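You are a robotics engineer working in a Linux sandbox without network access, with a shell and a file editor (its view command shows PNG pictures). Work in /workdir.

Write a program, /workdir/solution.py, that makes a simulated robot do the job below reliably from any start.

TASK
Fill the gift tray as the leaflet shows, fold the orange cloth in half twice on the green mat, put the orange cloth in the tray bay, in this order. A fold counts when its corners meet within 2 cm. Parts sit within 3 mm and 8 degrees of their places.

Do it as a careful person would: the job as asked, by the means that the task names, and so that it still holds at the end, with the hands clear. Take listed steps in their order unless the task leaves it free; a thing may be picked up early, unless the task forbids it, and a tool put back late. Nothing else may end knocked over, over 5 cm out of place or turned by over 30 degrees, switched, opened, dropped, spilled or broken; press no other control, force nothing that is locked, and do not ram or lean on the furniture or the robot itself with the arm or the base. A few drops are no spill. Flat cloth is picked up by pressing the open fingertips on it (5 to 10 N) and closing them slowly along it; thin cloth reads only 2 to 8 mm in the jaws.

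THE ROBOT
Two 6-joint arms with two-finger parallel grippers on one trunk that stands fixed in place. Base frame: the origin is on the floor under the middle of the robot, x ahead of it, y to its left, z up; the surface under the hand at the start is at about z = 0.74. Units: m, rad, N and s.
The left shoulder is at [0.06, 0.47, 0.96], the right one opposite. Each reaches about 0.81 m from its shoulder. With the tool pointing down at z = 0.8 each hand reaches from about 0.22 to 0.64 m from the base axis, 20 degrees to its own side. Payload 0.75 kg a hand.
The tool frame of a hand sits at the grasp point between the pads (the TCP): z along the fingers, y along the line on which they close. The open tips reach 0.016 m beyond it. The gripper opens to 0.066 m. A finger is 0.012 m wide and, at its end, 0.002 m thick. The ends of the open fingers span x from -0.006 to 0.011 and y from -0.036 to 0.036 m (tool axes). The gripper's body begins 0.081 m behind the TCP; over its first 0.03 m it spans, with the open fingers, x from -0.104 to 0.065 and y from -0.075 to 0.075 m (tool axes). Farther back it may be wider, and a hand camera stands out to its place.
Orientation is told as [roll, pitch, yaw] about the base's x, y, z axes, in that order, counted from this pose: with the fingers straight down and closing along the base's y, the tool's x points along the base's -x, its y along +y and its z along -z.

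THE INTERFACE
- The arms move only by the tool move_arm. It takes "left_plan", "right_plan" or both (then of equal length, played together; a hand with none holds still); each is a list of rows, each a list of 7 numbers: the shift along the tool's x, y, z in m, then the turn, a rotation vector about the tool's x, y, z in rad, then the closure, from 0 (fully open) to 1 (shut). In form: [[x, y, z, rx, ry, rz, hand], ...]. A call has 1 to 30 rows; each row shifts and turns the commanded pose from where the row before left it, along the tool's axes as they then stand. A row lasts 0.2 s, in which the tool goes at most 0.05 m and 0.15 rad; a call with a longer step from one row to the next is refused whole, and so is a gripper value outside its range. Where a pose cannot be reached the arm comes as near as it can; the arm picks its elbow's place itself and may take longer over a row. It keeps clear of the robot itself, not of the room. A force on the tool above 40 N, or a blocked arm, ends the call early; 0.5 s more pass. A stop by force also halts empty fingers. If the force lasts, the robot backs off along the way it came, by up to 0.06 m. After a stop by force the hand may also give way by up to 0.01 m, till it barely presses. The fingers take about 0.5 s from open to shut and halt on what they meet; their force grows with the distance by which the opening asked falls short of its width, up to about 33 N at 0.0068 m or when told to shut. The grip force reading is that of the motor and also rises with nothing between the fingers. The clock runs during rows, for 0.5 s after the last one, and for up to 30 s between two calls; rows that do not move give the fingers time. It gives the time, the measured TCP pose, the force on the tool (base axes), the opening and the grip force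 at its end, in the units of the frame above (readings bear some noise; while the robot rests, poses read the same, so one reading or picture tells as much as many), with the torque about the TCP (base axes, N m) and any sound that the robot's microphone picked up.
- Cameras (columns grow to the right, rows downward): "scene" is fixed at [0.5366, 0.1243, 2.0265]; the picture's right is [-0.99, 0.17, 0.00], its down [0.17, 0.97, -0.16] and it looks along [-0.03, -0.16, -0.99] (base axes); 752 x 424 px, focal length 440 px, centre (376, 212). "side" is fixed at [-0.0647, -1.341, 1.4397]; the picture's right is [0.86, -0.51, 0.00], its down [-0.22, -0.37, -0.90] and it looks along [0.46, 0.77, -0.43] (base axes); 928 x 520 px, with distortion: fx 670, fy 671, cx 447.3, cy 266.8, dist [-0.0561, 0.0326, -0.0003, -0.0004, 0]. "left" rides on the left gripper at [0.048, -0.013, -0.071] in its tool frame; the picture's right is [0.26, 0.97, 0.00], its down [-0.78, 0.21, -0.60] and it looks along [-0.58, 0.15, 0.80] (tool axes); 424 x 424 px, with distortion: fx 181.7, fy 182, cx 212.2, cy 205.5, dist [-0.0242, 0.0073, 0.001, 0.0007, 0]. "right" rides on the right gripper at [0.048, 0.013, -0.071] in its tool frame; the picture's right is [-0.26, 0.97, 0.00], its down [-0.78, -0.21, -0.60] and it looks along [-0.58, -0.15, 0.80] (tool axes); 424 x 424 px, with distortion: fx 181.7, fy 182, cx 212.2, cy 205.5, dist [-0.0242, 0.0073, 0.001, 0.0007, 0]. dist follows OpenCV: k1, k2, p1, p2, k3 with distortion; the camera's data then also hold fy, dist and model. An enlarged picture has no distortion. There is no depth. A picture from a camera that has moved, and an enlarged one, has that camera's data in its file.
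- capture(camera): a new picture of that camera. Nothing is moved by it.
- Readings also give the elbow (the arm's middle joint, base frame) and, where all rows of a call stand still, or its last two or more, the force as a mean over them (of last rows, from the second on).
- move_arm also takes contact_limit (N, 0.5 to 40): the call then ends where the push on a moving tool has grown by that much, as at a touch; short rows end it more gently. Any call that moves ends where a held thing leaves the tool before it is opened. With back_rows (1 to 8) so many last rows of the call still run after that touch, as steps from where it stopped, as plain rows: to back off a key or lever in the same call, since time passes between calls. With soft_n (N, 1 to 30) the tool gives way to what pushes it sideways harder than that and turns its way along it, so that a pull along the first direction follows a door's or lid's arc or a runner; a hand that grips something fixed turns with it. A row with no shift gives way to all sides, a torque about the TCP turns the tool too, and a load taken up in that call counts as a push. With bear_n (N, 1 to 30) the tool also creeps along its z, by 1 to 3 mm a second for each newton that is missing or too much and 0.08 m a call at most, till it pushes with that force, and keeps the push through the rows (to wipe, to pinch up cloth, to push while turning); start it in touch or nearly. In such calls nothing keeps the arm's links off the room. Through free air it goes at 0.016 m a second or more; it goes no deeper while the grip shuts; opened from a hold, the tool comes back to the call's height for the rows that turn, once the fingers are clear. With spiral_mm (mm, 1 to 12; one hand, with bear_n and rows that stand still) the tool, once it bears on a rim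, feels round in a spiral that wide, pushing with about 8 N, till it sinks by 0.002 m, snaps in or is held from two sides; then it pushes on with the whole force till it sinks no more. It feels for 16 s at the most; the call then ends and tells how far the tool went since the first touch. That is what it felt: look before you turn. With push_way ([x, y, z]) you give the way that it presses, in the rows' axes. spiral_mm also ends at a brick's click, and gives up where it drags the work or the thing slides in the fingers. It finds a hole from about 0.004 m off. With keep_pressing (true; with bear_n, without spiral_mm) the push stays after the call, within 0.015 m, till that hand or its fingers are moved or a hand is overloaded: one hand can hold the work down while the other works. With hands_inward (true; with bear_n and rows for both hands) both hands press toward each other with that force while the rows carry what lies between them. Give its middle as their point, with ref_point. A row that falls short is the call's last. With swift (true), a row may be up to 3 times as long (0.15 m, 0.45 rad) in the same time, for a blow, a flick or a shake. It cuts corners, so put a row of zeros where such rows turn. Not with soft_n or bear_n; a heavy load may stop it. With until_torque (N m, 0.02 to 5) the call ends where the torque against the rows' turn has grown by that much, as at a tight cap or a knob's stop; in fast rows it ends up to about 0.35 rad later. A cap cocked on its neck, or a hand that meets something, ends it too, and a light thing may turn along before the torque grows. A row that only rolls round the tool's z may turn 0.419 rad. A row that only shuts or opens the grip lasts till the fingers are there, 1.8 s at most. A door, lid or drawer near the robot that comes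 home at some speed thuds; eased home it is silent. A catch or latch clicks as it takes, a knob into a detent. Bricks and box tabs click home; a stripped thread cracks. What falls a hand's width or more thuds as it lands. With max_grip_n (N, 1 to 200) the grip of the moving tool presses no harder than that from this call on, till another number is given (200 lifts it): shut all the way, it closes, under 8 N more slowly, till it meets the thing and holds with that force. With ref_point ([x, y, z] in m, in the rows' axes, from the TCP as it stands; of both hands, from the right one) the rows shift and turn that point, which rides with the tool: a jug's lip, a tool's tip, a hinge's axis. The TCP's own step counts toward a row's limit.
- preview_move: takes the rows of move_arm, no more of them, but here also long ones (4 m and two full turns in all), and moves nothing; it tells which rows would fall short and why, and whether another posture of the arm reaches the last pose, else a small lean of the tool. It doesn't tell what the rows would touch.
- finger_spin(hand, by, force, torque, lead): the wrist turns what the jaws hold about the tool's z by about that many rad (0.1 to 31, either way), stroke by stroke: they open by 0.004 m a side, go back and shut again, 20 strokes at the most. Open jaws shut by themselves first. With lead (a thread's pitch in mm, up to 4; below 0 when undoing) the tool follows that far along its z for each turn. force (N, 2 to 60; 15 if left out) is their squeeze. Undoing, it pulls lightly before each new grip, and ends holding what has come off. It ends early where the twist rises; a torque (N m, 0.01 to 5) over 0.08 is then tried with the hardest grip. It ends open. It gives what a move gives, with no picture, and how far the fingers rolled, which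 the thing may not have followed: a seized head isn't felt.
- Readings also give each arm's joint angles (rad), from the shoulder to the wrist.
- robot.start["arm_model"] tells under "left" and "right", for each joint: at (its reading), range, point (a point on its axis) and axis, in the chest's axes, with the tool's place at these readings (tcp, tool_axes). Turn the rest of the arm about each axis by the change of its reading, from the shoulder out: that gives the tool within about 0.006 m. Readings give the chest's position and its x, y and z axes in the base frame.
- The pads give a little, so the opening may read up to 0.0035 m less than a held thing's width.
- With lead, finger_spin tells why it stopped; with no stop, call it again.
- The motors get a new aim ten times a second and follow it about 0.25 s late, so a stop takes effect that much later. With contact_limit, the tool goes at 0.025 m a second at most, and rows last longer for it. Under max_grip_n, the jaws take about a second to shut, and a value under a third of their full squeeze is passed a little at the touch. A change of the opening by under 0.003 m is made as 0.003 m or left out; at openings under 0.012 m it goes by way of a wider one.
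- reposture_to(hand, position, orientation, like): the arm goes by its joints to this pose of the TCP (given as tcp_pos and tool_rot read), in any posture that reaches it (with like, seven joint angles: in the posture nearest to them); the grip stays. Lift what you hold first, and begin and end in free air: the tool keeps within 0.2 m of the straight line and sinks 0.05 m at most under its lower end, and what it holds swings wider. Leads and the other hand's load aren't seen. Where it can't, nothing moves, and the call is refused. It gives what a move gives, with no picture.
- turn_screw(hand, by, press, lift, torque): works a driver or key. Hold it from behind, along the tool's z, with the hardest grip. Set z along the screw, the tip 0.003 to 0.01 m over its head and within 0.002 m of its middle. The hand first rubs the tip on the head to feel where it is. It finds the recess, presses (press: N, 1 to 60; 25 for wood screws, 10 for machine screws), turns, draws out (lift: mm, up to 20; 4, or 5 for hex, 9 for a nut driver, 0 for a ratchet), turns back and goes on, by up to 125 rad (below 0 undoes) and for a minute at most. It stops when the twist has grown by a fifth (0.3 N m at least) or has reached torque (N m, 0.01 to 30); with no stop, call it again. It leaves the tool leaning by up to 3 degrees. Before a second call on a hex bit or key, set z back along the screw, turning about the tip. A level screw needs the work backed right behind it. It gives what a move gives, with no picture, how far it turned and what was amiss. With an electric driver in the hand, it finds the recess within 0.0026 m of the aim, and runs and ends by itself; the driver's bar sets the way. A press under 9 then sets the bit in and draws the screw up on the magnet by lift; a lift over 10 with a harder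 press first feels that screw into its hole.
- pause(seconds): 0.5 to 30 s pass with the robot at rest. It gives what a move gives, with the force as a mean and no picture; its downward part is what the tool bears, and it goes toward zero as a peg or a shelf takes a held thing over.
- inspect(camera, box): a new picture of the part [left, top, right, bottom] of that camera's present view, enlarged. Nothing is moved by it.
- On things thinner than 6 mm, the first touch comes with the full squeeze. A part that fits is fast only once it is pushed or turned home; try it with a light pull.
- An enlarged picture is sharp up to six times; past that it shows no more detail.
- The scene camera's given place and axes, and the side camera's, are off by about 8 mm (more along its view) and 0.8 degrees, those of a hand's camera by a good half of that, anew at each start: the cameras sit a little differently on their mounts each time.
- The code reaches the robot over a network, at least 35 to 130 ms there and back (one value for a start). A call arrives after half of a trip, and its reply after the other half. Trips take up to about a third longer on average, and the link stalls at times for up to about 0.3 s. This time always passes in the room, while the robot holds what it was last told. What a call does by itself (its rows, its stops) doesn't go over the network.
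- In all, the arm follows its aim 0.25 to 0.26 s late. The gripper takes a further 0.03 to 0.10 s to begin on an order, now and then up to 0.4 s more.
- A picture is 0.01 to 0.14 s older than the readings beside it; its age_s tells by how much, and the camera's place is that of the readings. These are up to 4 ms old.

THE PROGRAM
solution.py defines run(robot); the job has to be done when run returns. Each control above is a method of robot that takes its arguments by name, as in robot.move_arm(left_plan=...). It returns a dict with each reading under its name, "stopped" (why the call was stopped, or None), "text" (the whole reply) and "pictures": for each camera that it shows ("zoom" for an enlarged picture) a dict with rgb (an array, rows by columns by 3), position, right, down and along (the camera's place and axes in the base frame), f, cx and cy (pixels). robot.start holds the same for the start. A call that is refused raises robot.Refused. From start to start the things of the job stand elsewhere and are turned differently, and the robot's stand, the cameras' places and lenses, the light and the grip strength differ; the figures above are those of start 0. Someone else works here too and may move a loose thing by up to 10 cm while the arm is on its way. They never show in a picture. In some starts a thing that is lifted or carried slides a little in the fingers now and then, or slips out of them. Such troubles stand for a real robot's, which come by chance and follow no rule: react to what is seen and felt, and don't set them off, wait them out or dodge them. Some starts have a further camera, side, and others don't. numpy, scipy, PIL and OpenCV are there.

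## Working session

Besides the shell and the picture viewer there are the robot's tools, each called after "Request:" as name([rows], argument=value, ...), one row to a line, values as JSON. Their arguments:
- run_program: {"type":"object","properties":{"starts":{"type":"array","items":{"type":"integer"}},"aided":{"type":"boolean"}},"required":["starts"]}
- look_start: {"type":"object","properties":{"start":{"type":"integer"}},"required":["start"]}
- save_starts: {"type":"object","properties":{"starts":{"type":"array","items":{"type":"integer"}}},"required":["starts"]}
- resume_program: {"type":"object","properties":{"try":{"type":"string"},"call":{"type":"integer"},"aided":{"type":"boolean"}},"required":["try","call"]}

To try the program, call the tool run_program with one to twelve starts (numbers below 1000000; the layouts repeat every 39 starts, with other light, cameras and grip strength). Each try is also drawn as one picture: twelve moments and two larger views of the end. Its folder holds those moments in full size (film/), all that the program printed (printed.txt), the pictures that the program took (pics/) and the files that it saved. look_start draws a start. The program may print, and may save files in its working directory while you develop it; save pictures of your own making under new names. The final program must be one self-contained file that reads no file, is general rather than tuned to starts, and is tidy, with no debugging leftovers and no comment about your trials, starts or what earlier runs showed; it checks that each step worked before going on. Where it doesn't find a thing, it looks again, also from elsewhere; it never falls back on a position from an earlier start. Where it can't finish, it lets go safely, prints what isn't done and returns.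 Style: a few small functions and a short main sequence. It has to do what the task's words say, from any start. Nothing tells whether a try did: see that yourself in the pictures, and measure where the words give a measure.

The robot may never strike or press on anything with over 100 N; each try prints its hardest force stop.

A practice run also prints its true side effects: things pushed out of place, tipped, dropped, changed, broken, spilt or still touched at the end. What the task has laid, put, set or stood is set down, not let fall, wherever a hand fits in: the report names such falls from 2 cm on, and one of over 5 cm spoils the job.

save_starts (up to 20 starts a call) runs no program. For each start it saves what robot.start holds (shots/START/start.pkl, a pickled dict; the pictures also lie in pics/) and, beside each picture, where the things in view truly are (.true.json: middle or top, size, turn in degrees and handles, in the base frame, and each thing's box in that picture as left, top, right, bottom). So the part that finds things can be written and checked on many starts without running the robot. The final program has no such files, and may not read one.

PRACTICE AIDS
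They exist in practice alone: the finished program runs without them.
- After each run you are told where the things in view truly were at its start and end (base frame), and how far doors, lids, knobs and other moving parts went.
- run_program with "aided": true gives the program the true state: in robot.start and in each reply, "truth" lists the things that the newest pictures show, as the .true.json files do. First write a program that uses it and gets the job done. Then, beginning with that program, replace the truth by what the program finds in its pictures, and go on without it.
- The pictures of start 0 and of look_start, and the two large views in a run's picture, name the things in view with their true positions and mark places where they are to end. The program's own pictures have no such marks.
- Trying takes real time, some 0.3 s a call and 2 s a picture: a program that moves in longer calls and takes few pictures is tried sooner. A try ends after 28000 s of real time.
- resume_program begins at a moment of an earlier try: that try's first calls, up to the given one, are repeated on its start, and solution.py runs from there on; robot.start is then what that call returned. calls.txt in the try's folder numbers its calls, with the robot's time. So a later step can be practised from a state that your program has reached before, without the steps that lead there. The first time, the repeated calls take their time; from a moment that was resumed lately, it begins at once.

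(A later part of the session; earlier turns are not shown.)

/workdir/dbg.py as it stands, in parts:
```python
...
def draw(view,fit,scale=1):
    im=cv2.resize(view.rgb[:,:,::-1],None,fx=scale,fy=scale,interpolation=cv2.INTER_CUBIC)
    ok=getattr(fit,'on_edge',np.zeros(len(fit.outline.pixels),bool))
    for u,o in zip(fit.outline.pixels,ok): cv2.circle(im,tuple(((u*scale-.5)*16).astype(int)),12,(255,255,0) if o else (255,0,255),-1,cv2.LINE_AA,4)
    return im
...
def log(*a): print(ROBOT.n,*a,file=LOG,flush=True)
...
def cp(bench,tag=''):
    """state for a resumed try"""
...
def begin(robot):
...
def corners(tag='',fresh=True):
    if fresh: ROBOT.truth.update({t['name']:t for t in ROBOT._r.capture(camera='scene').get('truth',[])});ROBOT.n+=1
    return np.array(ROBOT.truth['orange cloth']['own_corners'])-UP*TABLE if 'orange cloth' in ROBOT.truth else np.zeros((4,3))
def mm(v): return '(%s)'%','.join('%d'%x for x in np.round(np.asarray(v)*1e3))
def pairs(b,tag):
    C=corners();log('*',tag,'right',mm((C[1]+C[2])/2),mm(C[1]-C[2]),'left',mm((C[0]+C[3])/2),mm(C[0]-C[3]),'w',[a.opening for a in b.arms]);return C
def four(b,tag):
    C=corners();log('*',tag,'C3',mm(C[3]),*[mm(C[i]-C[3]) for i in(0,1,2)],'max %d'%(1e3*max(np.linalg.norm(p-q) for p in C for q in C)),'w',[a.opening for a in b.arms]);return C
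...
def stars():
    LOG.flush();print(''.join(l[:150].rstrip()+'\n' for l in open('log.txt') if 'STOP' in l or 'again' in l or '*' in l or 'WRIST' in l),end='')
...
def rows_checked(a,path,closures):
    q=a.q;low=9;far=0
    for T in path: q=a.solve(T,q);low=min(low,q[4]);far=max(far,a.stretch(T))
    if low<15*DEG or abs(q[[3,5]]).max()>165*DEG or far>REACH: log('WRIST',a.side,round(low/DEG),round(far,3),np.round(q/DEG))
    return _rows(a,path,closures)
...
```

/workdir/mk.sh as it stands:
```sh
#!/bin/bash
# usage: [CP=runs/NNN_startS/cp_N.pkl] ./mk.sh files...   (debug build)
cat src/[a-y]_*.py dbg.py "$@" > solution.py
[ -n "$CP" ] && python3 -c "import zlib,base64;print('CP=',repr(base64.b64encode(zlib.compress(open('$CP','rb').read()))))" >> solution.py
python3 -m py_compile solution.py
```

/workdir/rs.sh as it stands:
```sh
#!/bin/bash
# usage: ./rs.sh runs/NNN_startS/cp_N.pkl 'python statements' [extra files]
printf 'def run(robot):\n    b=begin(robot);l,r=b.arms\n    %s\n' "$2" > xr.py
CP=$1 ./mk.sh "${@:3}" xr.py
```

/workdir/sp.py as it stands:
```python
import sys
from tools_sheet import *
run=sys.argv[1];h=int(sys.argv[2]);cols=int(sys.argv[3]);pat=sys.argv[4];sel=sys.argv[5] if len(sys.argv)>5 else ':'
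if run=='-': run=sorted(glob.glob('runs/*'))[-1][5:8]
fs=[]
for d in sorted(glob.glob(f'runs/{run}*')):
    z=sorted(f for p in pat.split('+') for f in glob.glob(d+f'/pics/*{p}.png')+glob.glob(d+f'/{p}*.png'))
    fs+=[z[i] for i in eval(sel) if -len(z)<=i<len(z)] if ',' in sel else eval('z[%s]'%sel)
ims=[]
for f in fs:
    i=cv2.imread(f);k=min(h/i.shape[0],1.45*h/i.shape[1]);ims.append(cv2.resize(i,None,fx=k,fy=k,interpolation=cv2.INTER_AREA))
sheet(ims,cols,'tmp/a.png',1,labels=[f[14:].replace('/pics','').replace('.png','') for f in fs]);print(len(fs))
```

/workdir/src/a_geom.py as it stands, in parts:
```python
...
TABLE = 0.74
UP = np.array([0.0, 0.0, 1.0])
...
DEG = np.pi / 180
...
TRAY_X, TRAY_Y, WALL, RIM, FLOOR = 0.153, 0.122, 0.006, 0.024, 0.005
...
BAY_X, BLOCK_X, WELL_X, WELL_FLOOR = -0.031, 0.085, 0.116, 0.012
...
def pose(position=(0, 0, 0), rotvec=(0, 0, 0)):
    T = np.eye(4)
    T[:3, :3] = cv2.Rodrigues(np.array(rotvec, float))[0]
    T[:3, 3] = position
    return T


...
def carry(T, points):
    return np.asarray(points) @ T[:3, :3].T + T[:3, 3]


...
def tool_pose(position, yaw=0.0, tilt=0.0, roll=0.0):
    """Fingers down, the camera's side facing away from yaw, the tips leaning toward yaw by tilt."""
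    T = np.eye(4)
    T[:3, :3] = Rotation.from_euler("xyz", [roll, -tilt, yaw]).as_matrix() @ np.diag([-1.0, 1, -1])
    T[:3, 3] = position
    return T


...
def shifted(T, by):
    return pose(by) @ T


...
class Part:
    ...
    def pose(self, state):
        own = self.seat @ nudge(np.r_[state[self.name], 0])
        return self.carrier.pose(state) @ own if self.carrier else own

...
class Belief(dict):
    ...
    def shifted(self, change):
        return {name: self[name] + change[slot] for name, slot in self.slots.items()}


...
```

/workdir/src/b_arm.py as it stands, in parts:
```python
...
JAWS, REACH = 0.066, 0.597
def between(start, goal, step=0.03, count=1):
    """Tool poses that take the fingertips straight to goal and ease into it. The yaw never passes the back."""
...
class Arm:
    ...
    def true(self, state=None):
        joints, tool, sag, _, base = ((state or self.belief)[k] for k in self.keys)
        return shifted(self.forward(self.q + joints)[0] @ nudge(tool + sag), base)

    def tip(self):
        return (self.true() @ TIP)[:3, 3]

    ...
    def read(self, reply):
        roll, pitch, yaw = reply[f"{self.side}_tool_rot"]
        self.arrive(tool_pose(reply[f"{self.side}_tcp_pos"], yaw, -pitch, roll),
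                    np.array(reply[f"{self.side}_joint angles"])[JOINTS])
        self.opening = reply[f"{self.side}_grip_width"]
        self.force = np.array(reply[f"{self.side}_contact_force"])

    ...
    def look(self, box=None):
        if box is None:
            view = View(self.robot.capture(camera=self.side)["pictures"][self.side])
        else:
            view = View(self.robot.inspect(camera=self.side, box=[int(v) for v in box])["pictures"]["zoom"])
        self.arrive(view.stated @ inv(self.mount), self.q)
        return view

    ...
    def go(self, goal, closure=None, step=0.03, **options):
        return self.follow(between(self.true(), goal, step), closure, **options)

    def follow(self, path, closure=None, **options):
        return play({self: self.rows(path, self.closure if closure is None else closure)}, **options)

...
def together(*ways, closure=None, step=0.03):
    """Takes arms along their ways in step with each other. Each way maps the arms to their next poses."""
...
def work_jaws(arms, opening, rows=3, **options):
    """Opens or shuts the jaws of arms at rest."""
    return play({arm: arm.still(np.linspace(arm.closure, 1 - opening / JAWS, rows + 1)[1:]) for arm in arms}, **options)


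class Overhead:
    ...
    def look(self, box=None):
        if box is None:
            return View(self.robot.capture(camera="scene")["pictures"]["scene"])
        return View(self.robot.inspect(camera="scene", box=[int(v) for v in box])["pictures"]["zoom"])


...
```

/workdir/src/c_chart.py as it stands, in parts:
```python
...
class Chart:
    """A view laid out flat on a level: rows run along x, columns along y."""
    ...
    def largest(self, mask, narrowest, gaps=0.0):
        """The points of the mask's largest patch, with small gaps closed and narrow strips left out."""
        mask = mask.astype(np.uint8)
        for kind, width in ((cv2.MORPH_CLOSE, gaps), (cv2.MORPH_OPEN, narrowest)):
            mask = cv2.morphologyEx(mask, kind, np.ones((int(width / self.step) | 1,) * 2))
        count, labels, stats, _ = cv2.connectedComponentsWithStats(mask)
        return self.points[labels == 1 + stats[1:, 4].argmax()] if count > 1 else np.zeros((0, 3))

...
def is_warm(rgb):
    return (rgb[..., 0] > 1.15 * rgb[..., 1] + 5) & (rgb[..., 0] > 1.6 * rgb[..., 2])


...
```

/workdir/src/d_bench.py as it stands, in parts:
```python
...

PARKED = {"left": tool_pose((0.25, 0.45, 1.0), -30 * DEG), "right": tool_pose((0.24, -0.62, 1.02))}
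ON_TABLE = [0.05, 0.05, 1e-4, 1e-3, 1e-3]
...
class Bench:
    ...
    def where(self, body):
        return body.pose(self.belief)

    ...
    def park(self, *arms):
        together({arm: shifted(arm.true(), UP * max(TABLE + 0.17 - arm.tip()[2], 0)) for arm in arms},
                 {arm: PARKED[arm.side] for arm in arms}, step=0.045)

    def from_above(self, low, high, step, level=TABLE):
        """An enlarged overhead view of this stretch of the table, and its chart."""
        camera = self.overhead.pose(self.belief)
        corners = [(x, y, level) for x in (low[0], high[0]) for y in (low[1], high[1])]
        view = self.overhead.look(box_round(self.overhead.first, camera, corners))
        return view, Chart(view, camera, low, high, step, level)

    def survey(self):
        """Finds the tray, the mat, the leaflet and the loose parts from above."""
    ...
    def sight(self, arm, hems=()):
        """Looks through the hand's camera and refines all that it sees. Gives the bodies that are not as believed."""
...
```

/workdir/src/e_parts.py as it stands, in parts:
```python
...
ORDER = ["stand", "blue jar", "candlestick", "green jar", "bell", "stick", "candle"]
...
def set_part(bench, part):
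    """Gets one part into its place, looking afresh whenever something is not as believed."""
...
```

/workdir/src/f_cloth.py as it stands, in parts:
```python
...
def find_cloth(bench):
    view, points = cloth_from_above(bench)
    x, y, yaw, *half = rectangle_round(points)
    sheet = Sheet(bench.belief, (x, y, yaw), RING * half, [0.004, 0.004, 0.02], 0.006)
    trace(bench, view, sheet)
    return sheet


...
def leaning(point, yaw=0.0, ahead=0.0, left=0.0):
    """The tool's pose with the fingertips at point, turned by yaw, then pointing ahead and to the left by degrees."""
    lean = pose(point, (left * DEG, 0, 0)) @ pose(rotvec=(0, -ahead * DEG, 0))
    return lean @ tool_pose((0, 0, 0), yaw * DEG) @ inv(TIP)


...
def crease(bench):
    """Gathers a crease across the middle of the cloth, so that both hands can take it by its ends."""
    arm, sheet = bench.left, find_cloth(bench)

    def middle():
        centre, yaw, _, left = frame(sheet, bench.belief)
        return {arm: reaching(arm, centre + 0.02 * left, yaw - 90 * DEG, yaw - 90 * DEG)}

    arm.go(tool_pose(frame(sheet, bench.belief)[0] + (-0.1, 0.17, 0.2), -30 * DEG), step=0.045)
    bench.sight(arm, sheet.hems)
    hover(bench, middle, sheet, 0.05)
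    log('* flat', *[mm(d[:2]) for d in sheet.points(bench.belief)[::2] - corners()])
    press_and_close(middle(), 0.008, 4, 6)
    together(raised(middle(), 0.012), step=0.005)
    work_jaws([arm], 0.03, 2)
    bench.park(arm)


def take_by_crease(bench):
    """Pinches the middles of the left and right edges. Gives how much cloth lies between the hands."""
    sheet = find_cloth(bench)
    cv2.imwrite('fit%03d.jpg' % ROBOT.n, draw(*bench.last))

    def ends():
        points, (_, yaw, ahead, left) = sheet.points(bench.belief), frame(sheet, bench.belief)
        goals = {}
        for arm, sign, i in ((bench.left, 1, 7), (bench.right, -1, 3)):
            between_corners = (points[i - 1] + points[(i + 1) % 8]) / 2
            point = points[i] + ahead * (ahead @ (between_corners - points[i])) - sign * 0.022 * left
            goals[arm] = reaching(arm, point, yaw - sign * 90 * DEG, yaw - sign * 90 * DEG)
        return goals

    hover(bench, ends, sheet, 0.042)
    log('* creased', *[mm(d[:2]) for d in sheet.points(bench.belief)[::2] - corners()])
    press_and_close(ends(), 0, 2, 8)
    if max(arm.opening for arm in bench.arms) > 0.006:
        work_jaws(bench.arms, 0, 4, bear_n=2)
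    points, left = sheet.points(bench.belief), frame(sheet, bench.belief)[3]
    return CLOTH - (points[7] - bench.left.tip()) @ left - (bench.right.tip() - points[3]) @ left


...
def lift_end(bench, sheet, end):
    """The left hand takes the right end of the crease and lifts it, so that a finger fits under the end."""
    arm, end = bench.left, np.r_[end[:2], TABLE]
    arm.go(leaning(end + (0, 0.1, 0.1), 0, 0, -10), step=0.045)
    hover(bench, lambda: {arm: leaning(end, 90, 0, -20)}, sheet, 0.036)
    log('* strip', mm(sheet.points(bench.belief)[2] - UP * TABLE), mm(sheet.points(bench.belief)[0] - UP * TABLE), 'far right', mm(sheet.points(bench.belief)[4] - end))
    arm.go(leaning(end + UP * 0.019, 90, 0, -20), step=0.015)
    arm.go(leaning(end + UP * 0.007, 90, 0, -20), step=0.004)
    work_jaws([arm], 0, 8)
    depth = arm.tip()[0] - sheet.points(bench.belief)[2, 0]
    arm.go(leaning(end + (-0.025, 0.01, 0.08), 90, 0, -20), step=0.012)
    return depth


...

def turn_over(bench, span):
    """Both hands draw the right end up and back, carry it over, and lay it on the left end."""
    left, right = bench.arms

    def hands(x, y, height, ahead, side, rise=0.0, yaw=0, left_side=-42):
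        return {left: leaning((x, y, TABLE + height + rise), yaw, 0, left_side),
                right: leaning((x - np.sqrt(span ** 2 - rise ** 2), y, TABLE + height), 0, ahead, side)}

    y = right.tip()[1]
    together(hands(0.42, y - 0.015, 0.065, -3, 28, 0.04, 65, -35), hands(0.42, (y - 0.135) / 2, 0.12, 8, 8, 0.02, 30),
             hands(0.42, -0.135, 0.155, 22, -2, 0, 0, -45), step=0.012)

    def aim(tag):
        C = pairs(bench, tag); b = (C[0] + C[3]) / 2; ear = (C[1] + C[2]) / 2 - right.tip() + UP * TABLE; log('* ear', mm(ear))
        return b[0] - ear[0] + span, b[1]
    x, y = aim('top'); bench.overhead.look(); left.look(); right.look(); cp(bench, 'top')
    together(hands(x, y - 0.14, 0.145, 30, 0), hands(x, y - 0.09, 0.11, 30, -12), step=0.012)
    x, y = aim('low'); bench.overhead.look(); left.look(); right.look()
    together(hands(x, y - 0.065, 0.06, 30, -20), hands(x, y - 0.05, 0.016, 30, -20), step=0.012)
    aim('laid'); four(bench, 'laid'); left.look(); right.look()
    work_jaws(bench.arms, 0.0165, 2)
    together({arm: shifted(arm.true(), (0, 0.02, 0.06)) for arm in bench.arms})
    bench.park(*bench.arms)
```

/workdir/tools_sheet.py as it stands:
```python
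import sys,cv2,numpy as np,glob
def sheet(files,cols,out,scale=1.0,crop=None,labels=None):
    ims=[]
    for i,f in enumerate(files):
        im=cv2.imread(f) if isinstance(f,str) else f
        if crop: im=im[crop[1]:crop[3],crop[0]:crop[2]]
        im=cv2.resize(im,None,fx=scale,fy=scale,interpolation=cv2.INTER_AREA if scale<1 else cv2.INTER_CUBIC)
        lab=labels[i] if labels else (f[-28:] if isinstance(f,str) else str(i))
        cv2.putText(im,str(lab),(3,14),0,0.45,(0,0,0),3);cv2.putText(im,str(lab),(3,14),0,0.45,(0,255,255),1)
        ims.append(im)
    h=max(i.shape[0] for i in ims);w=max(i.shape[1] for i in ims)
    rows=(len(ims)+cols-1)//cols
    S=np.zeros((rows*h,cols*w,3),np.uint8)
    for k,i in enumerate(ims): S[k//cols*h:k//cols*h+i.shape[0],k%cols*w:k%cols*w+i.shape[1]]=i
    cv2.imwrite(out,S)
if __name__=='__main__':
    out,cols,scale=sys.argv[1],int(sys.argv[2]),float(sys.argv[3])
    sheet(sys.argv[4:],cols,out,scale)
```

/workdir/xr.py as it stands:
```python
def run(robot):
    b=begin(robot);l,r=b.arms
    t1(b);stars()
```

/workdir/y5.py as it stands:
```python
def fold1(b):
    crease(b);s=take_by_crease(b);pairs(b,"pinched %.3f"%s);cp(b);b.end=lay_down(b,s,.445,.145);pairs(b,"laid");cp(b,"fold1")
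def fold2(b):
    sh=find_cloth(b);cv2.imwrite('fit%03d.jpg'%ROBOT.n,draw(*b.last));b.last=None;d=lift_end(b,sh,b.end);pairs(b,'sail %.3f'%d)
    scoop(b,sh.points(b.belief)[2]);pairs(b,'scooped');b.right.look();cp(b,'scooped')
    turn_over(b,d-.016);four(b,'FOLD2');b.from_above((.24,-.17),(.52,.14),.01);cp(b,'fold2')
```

View /workdir/tmp/a.png

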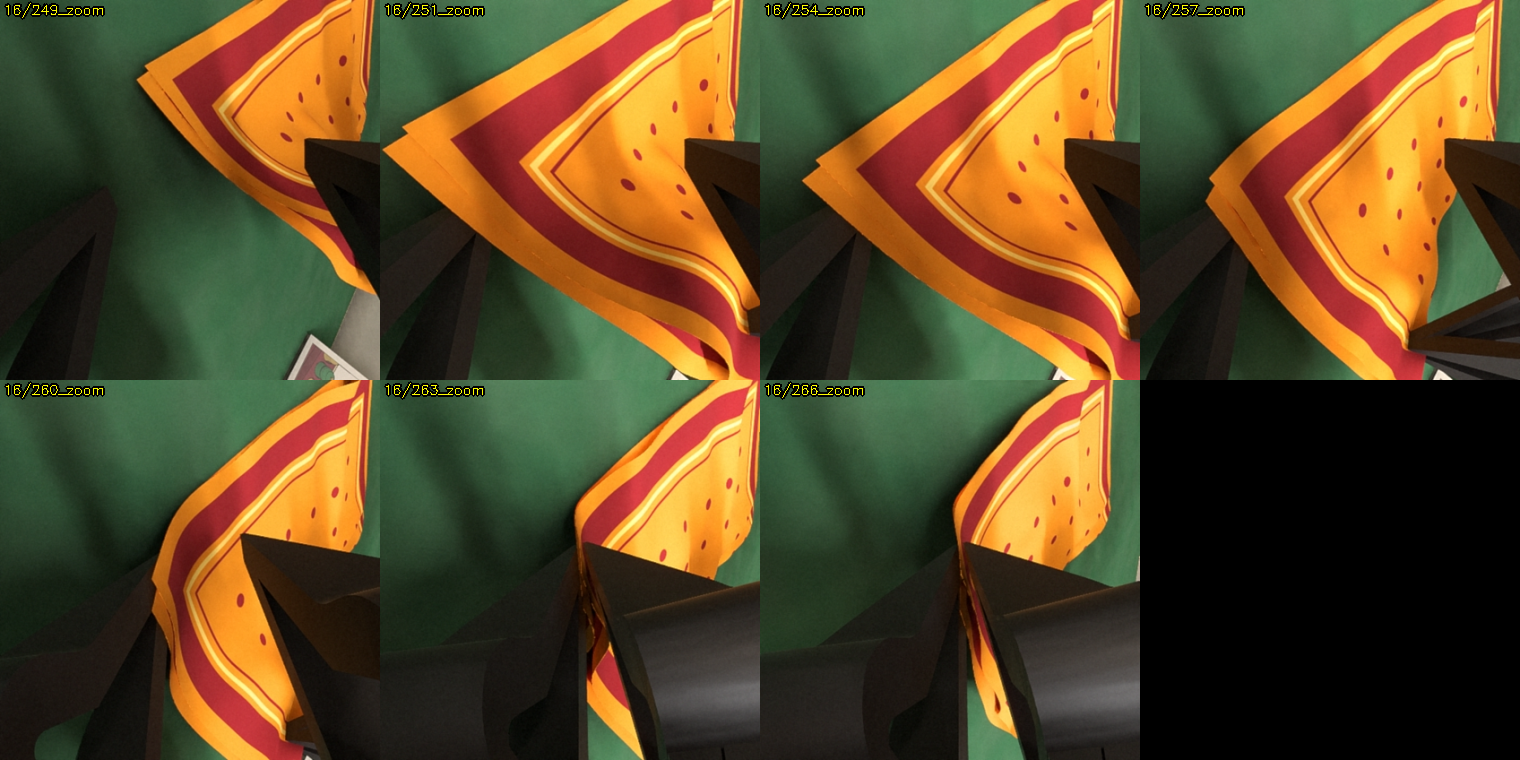

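```bash
cd /workdir && python3 - <<'E'
s=open('src/f_cloth.py').read();i=s.index('def turn_over')
s=s[:i]+'''def lower_corner(bench, guess):
    """The near left corner of the cloth as the right hand's camera shows it, or None."""
    arm = bench.right
    chart = Chart(arm.look(), arm.pose(bench.belief), guess - 0.07, guess + 0.07, 0.001, TABLE + 0.002)
    points = chart.largest(is_warm(chart.rgb), 0.003)
    if len(points) > 300:
        corner = points[np.argmax(points @ (-1, 1, 0))]
        if chart.seen[np.linalg.norm(chart.points - corner, axis=-1) < 0.005].all():
            return corner[:2]


def turn_over(bench, span):
    """Both hands draw the right end up and back, then pull it low over the rest till the corners meet."""
    left, right = bench.arms

    def hands(x, y, height, side, ahead=30, rise=0.0, yaw=0, left_side=-42):
        return {right: leaning((x, y, TABLE + height), 0, ahead, side),
                left: leaning((x + np.sqrt(span ** 2 - rise ** 2), y, TABLE + height + rise), yaw, 0, left_side)}

    x, y = 0.42 - span, right.tip()[1]
    corner = np.array([0.31, 0.052])
    together(hands(x, y - 0.015, 0.065, 28, -3, 0.04, 65, -35), hands(x, (y - 0.135) / 2, 0.12, 8, 8, 0.02, 30),
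             hands(x, -0.135, 0.155, -2, 22, 0, 0, -45), step=0.012)
    pairs(bench, 'top')
    together(*[hands(corner[0] + 0.024, corner[1] - short, height, side)
               for short, height, side in ((0.16, 0.115, -5), (0.11, 0.07, -15), (0.07, 0.045, -20))], step=0.012)
    for short, height, side in ((0.045, 0.032, -17), (0.025, 0.022, -14)):
        seen = lower_corner(bench, corner)
        corner = corner if seen is None else seen
        log('* seen', seen is not None and mm(seen), 'tip', mm(right.tip() - UP * TABLE)); pairs(bench, 'low')
        together(hands(corner[0] + 0.024, corner[1] - short, height, side), step=0.012)
    cp(bench, 'laid')
    work_jaws(bench.arms, 0.02, 3)
    together({arm: shifted(arm.true(), UP * 0.05) for arm in bench.arms}, step=0.01)
    bench.park(*bench.arms)


def take_by_fold(bench, inside=0.035, opening=0.05, height=-0.002):
    """The right hand pins the cloth behind the middle of its last fold and gathers the fold against that finger."""
    arm, sheet = bench.right, find_cloth(bench)
    cv2.imwrite('fit%03d.jpg' % ROBOT.n, draw(*bench.last)); bench.last = None
    fold = sheet.points(bench.belief)[3]
    log('* square', *[mm(p[:2]) for p in sheet.points(bench.belief)])

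    def jaws(opening, height):
        return leaning(fold + (0, inside - opening / 2, height), 0, 10)

    arm.go(jaws(opening, 0.1), 1 - opening / JAWS, step=0.04)
    bench.sight(arm)
    arm.follow(between(arm.true(), jaws(opening, 0.02), 0.015) + between(jaws(opening, 0.02), jaws(opening, height), 0.004))
    four(bench, 'pinned'); arm.look()
    openings = np.r_[np.linspace(opening, 0, 13)[1:], 0, 0]
    arm.follow([jaws(w, height) for w in openings], 1 - openings / JAWS)
    four(bench, 'shut'); arm.look()


def draw_into_bay(bench, height=0.04):
    """Draws the folded cloth over the tray's rim and lets go of it in the bay."""
    arm, start = bench.right, bench.right.tip()
    bay = carry(bench.where(bench.tray), (BAY_X, 0, FLOOR))
    way = [(start[0], start[1] - 0.01, TABLE + height), (bay[0], bay[1] + TRAY_Y + 0.01, TABLE + height),
           (bay[0], bay[1] + 0.03, TABLE + height), bay + (0, -0.04, 0.015), bay + (0, -0.08, 0.006)]
    for point in way:
        arm.go(leaning(point, 0, 10), step=0.012); four(bench, 'drag'); arm.look()
    work_jaws([arm], 0.024, 3)
    arm.go(shifted(arm.true(), UP * 0.05), step=0.01)
    bench.park(arm)
'''
open('src/f_cloth.py','w').write(s)
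E
cat >> y5.py <<'E'
def bay(b,**k):
    take_by_fold(b,**k);cp(b,'loop');draw_into_bay(b);four(b,'BAY');x,y=b.belief['tray'][:2];b.from_above((x-.16,y-.13),(x+.1,y+.13),.01)
E
./rs.sh runs/076_start16/cp_216.pkl 'turn_over(b,.119);four(b,"FOLD2");cp(b,"fold2");bay(b);stars()' y5.py
```

```text
(no output)
```

Request:
resume_program(try="076_start16", call=216, aided=true)

```text
start 16: the program ran to its end; ended at 359 s after 42 calls; force stops 0; side effects: none; picture: runs/080_start16/film.png
truly, at the start (base frame, m): incense stand middle [0.435, 0.005, 0.757], turned 19.0 degrees; blue powder jar middle [0.38, -0.052, 0.765], turned -39.0 degrees; brass bell middle [0.481, -0.104, 0.779], turned -53.0 degrees; green powder jar middle [0.547, -0.015, 0.765], turned -46.0 degrees; brass candlestick middle [0.306, -0.022, 0.763], turned -83.0 degrees; white candle middle [0.238, -0.02, 0.765], turned 129.0 degrees; stubby incense stick middle [0.274, -0.094, 0.758], turned -152.0 degrees; orange cloth middle [0.434, 0.256, 0.742], its own corners [[0.285, 0.439, 0.74], [0.245, 0.112, 0.74], [0.583, 0.071, 0.74], [0.622, 0.399, 0.74]], 100% lying open; green mat top [0.547, 0.02, 0.74], turned -90.0 degrees; tray bay top [0.365, -0.285, 0.745], turned -90.0 degrees; red-lined gift tray middle [0.396, -0.285, 0.752], turned -90.0 degrees
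truly, at the end (base frame, m): incense stand middle [0.513, -0.191, 0.769], turned 34.0 degrees; blue powder jar middle [0.512, -0.231, 0.777], turned -39.0 degrees; brass bell middle [0.513, -0.282, 0.791], turned -53.0 degrees; green powder jar middle [0.511, -0.331, 0.777], turned -2.0 degrees; brass candlestick middle [0.512, -0.378, 0.775], turned -83.0 degrees; white candle middle [0.512, -0.377, 0.807], turned -141.0 degrees; stubby incense stick middle [0.513, -0.191, 0.792], turned -151.0 degrees; orange cloth middle [0.365, -0.321, 0.751], its own corners [[0.28, -0.27, 0.745], [0.284, -0.263, 0.746], [0.285, -0.27, 0.746], [0.299, -0.261, 0.745]], 18% lying open; green mat top [0.547, 0.02, 0.74], turned -90.0 degrees; tray bay top [0.365, -0.285, 0.745], turned -90.0 degrees; gold parcel middle [0.337, -0.675, 0.757], turned -85.0 degrees; wick packet middle [0.447, -0.675, 0.755], turned -93.0 degrees; teal box lid flap middle [0.412, -0.783, 0.741], turned to 0.0 degrees (shut 90.0, open 0.0); teal box left lid wing middle [0.275, -0.896, 0.741], turned to 0.0 degrees (shut 90.0, open 0.0); teal box lid middle [0.412, -0.9, 0.741], turned to 0.0 degrees (shut 90.0, open 0.0)
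truly, parts that move: teal box lid flap turns from 90 (shut) to 0 (open) degrees: 0 at the start, 0 to 0 on the way, 0 at the end; teal box left lid wing turns from 90 (shut) to 0 (open) degrees: 0 at the start, 0 to 0 on the way, 0 at the end; teal box lid turns from 90 (shut) to 0 (open) degrees: 0 at the start, 0 to 0 on the way, 0 at the end
218 * top right (276,-134,161) (-6,1,7) left (315,87,1) (-4,2,1) w [0.0016, 0.0016]
220 * seen False tip (336,-20,44)
221 * low right (312,-16,50) (-6,2,5) left (310,68,1) (-3,3,1) w [0.0016, 0.0016]
223 * seen (312,69) tip (335,8,31)
224 * low right (311,11,36) (-6,2,5) left (310,68,1) (-3,3,1) w [0.0016, 0.0016]
227 WRIST right 68 0.6 [-40. -23. 121.  -0.  82. -40.]
229 * FOLD2 C3 (311,66,0) (-2,5,1) (-1,7,3) (0,-10,1) max 17 w [0.0198, 0.0198]
230 * square (312,75) (308,5) (309,-70) (387,-64) (461,-59) (467,5) (469,70) (387,71)
234 * pinned C3 (311,66,0) (-2,5,1) (-1,7,3) (0,-10,2) max 17 w [0.0198, 0.0496]
237 * shut C3 (311,62,0) (-3,6,1) (-2,7,3) (0,-9,1) max 16 w [0.0198, 0.0022]
240 * drag C3 (307,52,0) (-4,1,1) (-5,2,2) (-4,-13,1) max 15 w [0.0198, 0.0022]
243 * drag C3 (290,-70,0) (-6,-3,1) (-5,4,3) (-3,-9,2) max 13 w [0.0198, 0.0022]
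246 * drag C3 (293,-164,26) (-10,-4,-1) (-7,0,2) (-6,-10,-2) max 11 w [0.0198, 0.0022]
249 * drag C3 (297,-226,5) (-10,-5,0) (-8,2,2) (-9,-9,1) max 12 w [0.0198, 0.0022]
252 * drag C3 (301,-259,5) (-13,-7,1) (-11,-1,6) (-18,-14,2) max 22 w [0.0198, 0.0022]
257 * BAY C3 (299,-261,5) (-19,-9,0) (-15,-2,1) (-14,-9,2) max 21 w [0.0198, 0.0244]
```

```bash
cd /workdir && python3 sp.py - 300 5 right+zoom -10:
```

```text
10
```

View /workdir/tmp/a.png

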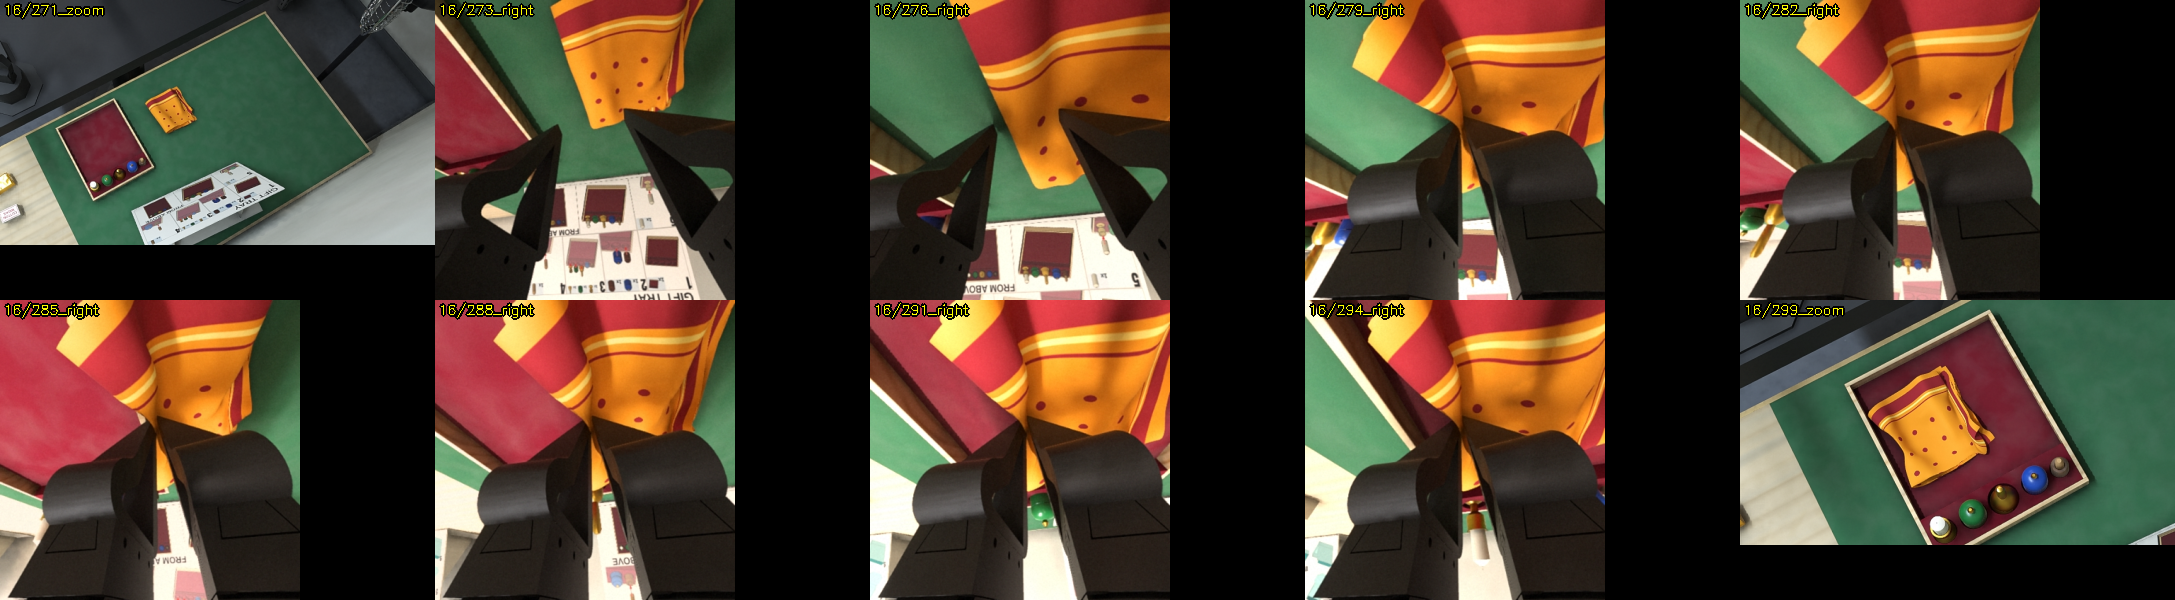

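```bash
cd /workdir && python3 - <<'E'
def sub(f,a,b):
    s=open(f).read();assert a in s,(f,a);open(f,'w').write(s.replace(a,b))
f='src/f_cloth.py'
sub(f,"(bay[0], bay[1] + 0.03, TABLE + height), bay + (0, -0.04, 0.015), bay + (0, -0.08, 0.006)]","(bay[0], bay[1] + 0.05, TABLE + height), bay + (0, -0.01, 0.015), bay + (0, -0.04, 0.006)]")
sub(f,"    for point in way:\n        arm.go(leaning(point, 0, 10), step=0.012); four(bench, 'drag'); arm.look()\n","    together(*[{arm: leaning(point, 0, 10)} for point in way], step=0.012); four(bench, 'drag')\n")
sub(f,"    four(bench, 'pinned'); arm.look()\n","")
sub(f,"four(bench, 'shut'); arm.look()","four(bench, 'shut')")
sub(f,"    pairs(bench, 'top')\n","    bench.robot.pause(seconds=2)\n")
sub(f,"(0.07, 0.045, -20))]","(0.06, 0.04, -20))]")
sub(f,"((0.045, 0.032, -17), (0.025, 0.022, -14))","((0.04, 0.03, -17), (0.025, 0.022, -14))")
sub(f,"log('* square', *[mm(p[:2]) for p in sheet.points(bench.belief)])","log('square', *[mm(p[:2]) for p in sheet.points(bench.belief)])")
sub(f,"log('* flat'","log('flat'");sub(f,"log('* creased'","log('creased'");sub(f,"log('* strip'","log('strip'")
sub(f,"""log('* seen', seen is not None and mm(seen), 'tip', mm(right.tip() - UP * TABLE)); pairs(bench, 'low')""","""C = corners(); log('* seen', seen is not None and mm(seen - (C[0] + C[3])[:2] / 2), 'Y', mm(corner), 'ear', mm((C[1] + C[2]) / 2 - right.tip() + UP * TABLE))""")
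sub('src/d_bench.py','tool_pose((0.24, -0.62, 1.02))','tool_pose((0.24, -0.62, 1.0))')
sub('dbg.py',"or far>REACH:","or far>REACH+.012:")
sub('y5.py','pairs(b,"pinched %.3f"%s);cp(b);','cp(b,"pinched %.3f"%s);')
sub('y5.py',"pairs(b,'sail %.3f'%d)","b.sh,b.depth=sh,d;cp(b,'sail %.3f'%d)")
sub('y5.py',"pairs(b,'scooped');b.right.look();","b.right.look();")
E
cat > y8.py <<'E'
def run(robot):
    b=begin(robot);b.park(*b.arms);b.survey()
    x,y=b.belief['tray'][:2]
    for p,yaw,tilt in(((.32,y,.93),0,10),((.38,y+.17,.9),60,0)):
        b.right.go(tool_pose(p,yaw*DEG,tilt*DEG),step=.045);b.sight(b.right)
    try:
        for name in ORDER: cp(b,name);set_part(b,b.parts[name])
        b.park(b.right);cp(b,'filled');fold1(b);fold2(b);bay(b)
    except Trouble as e: print(e)
    stars()
E
./mk.sh y5.py y8.py
```

```text
(no output)
```

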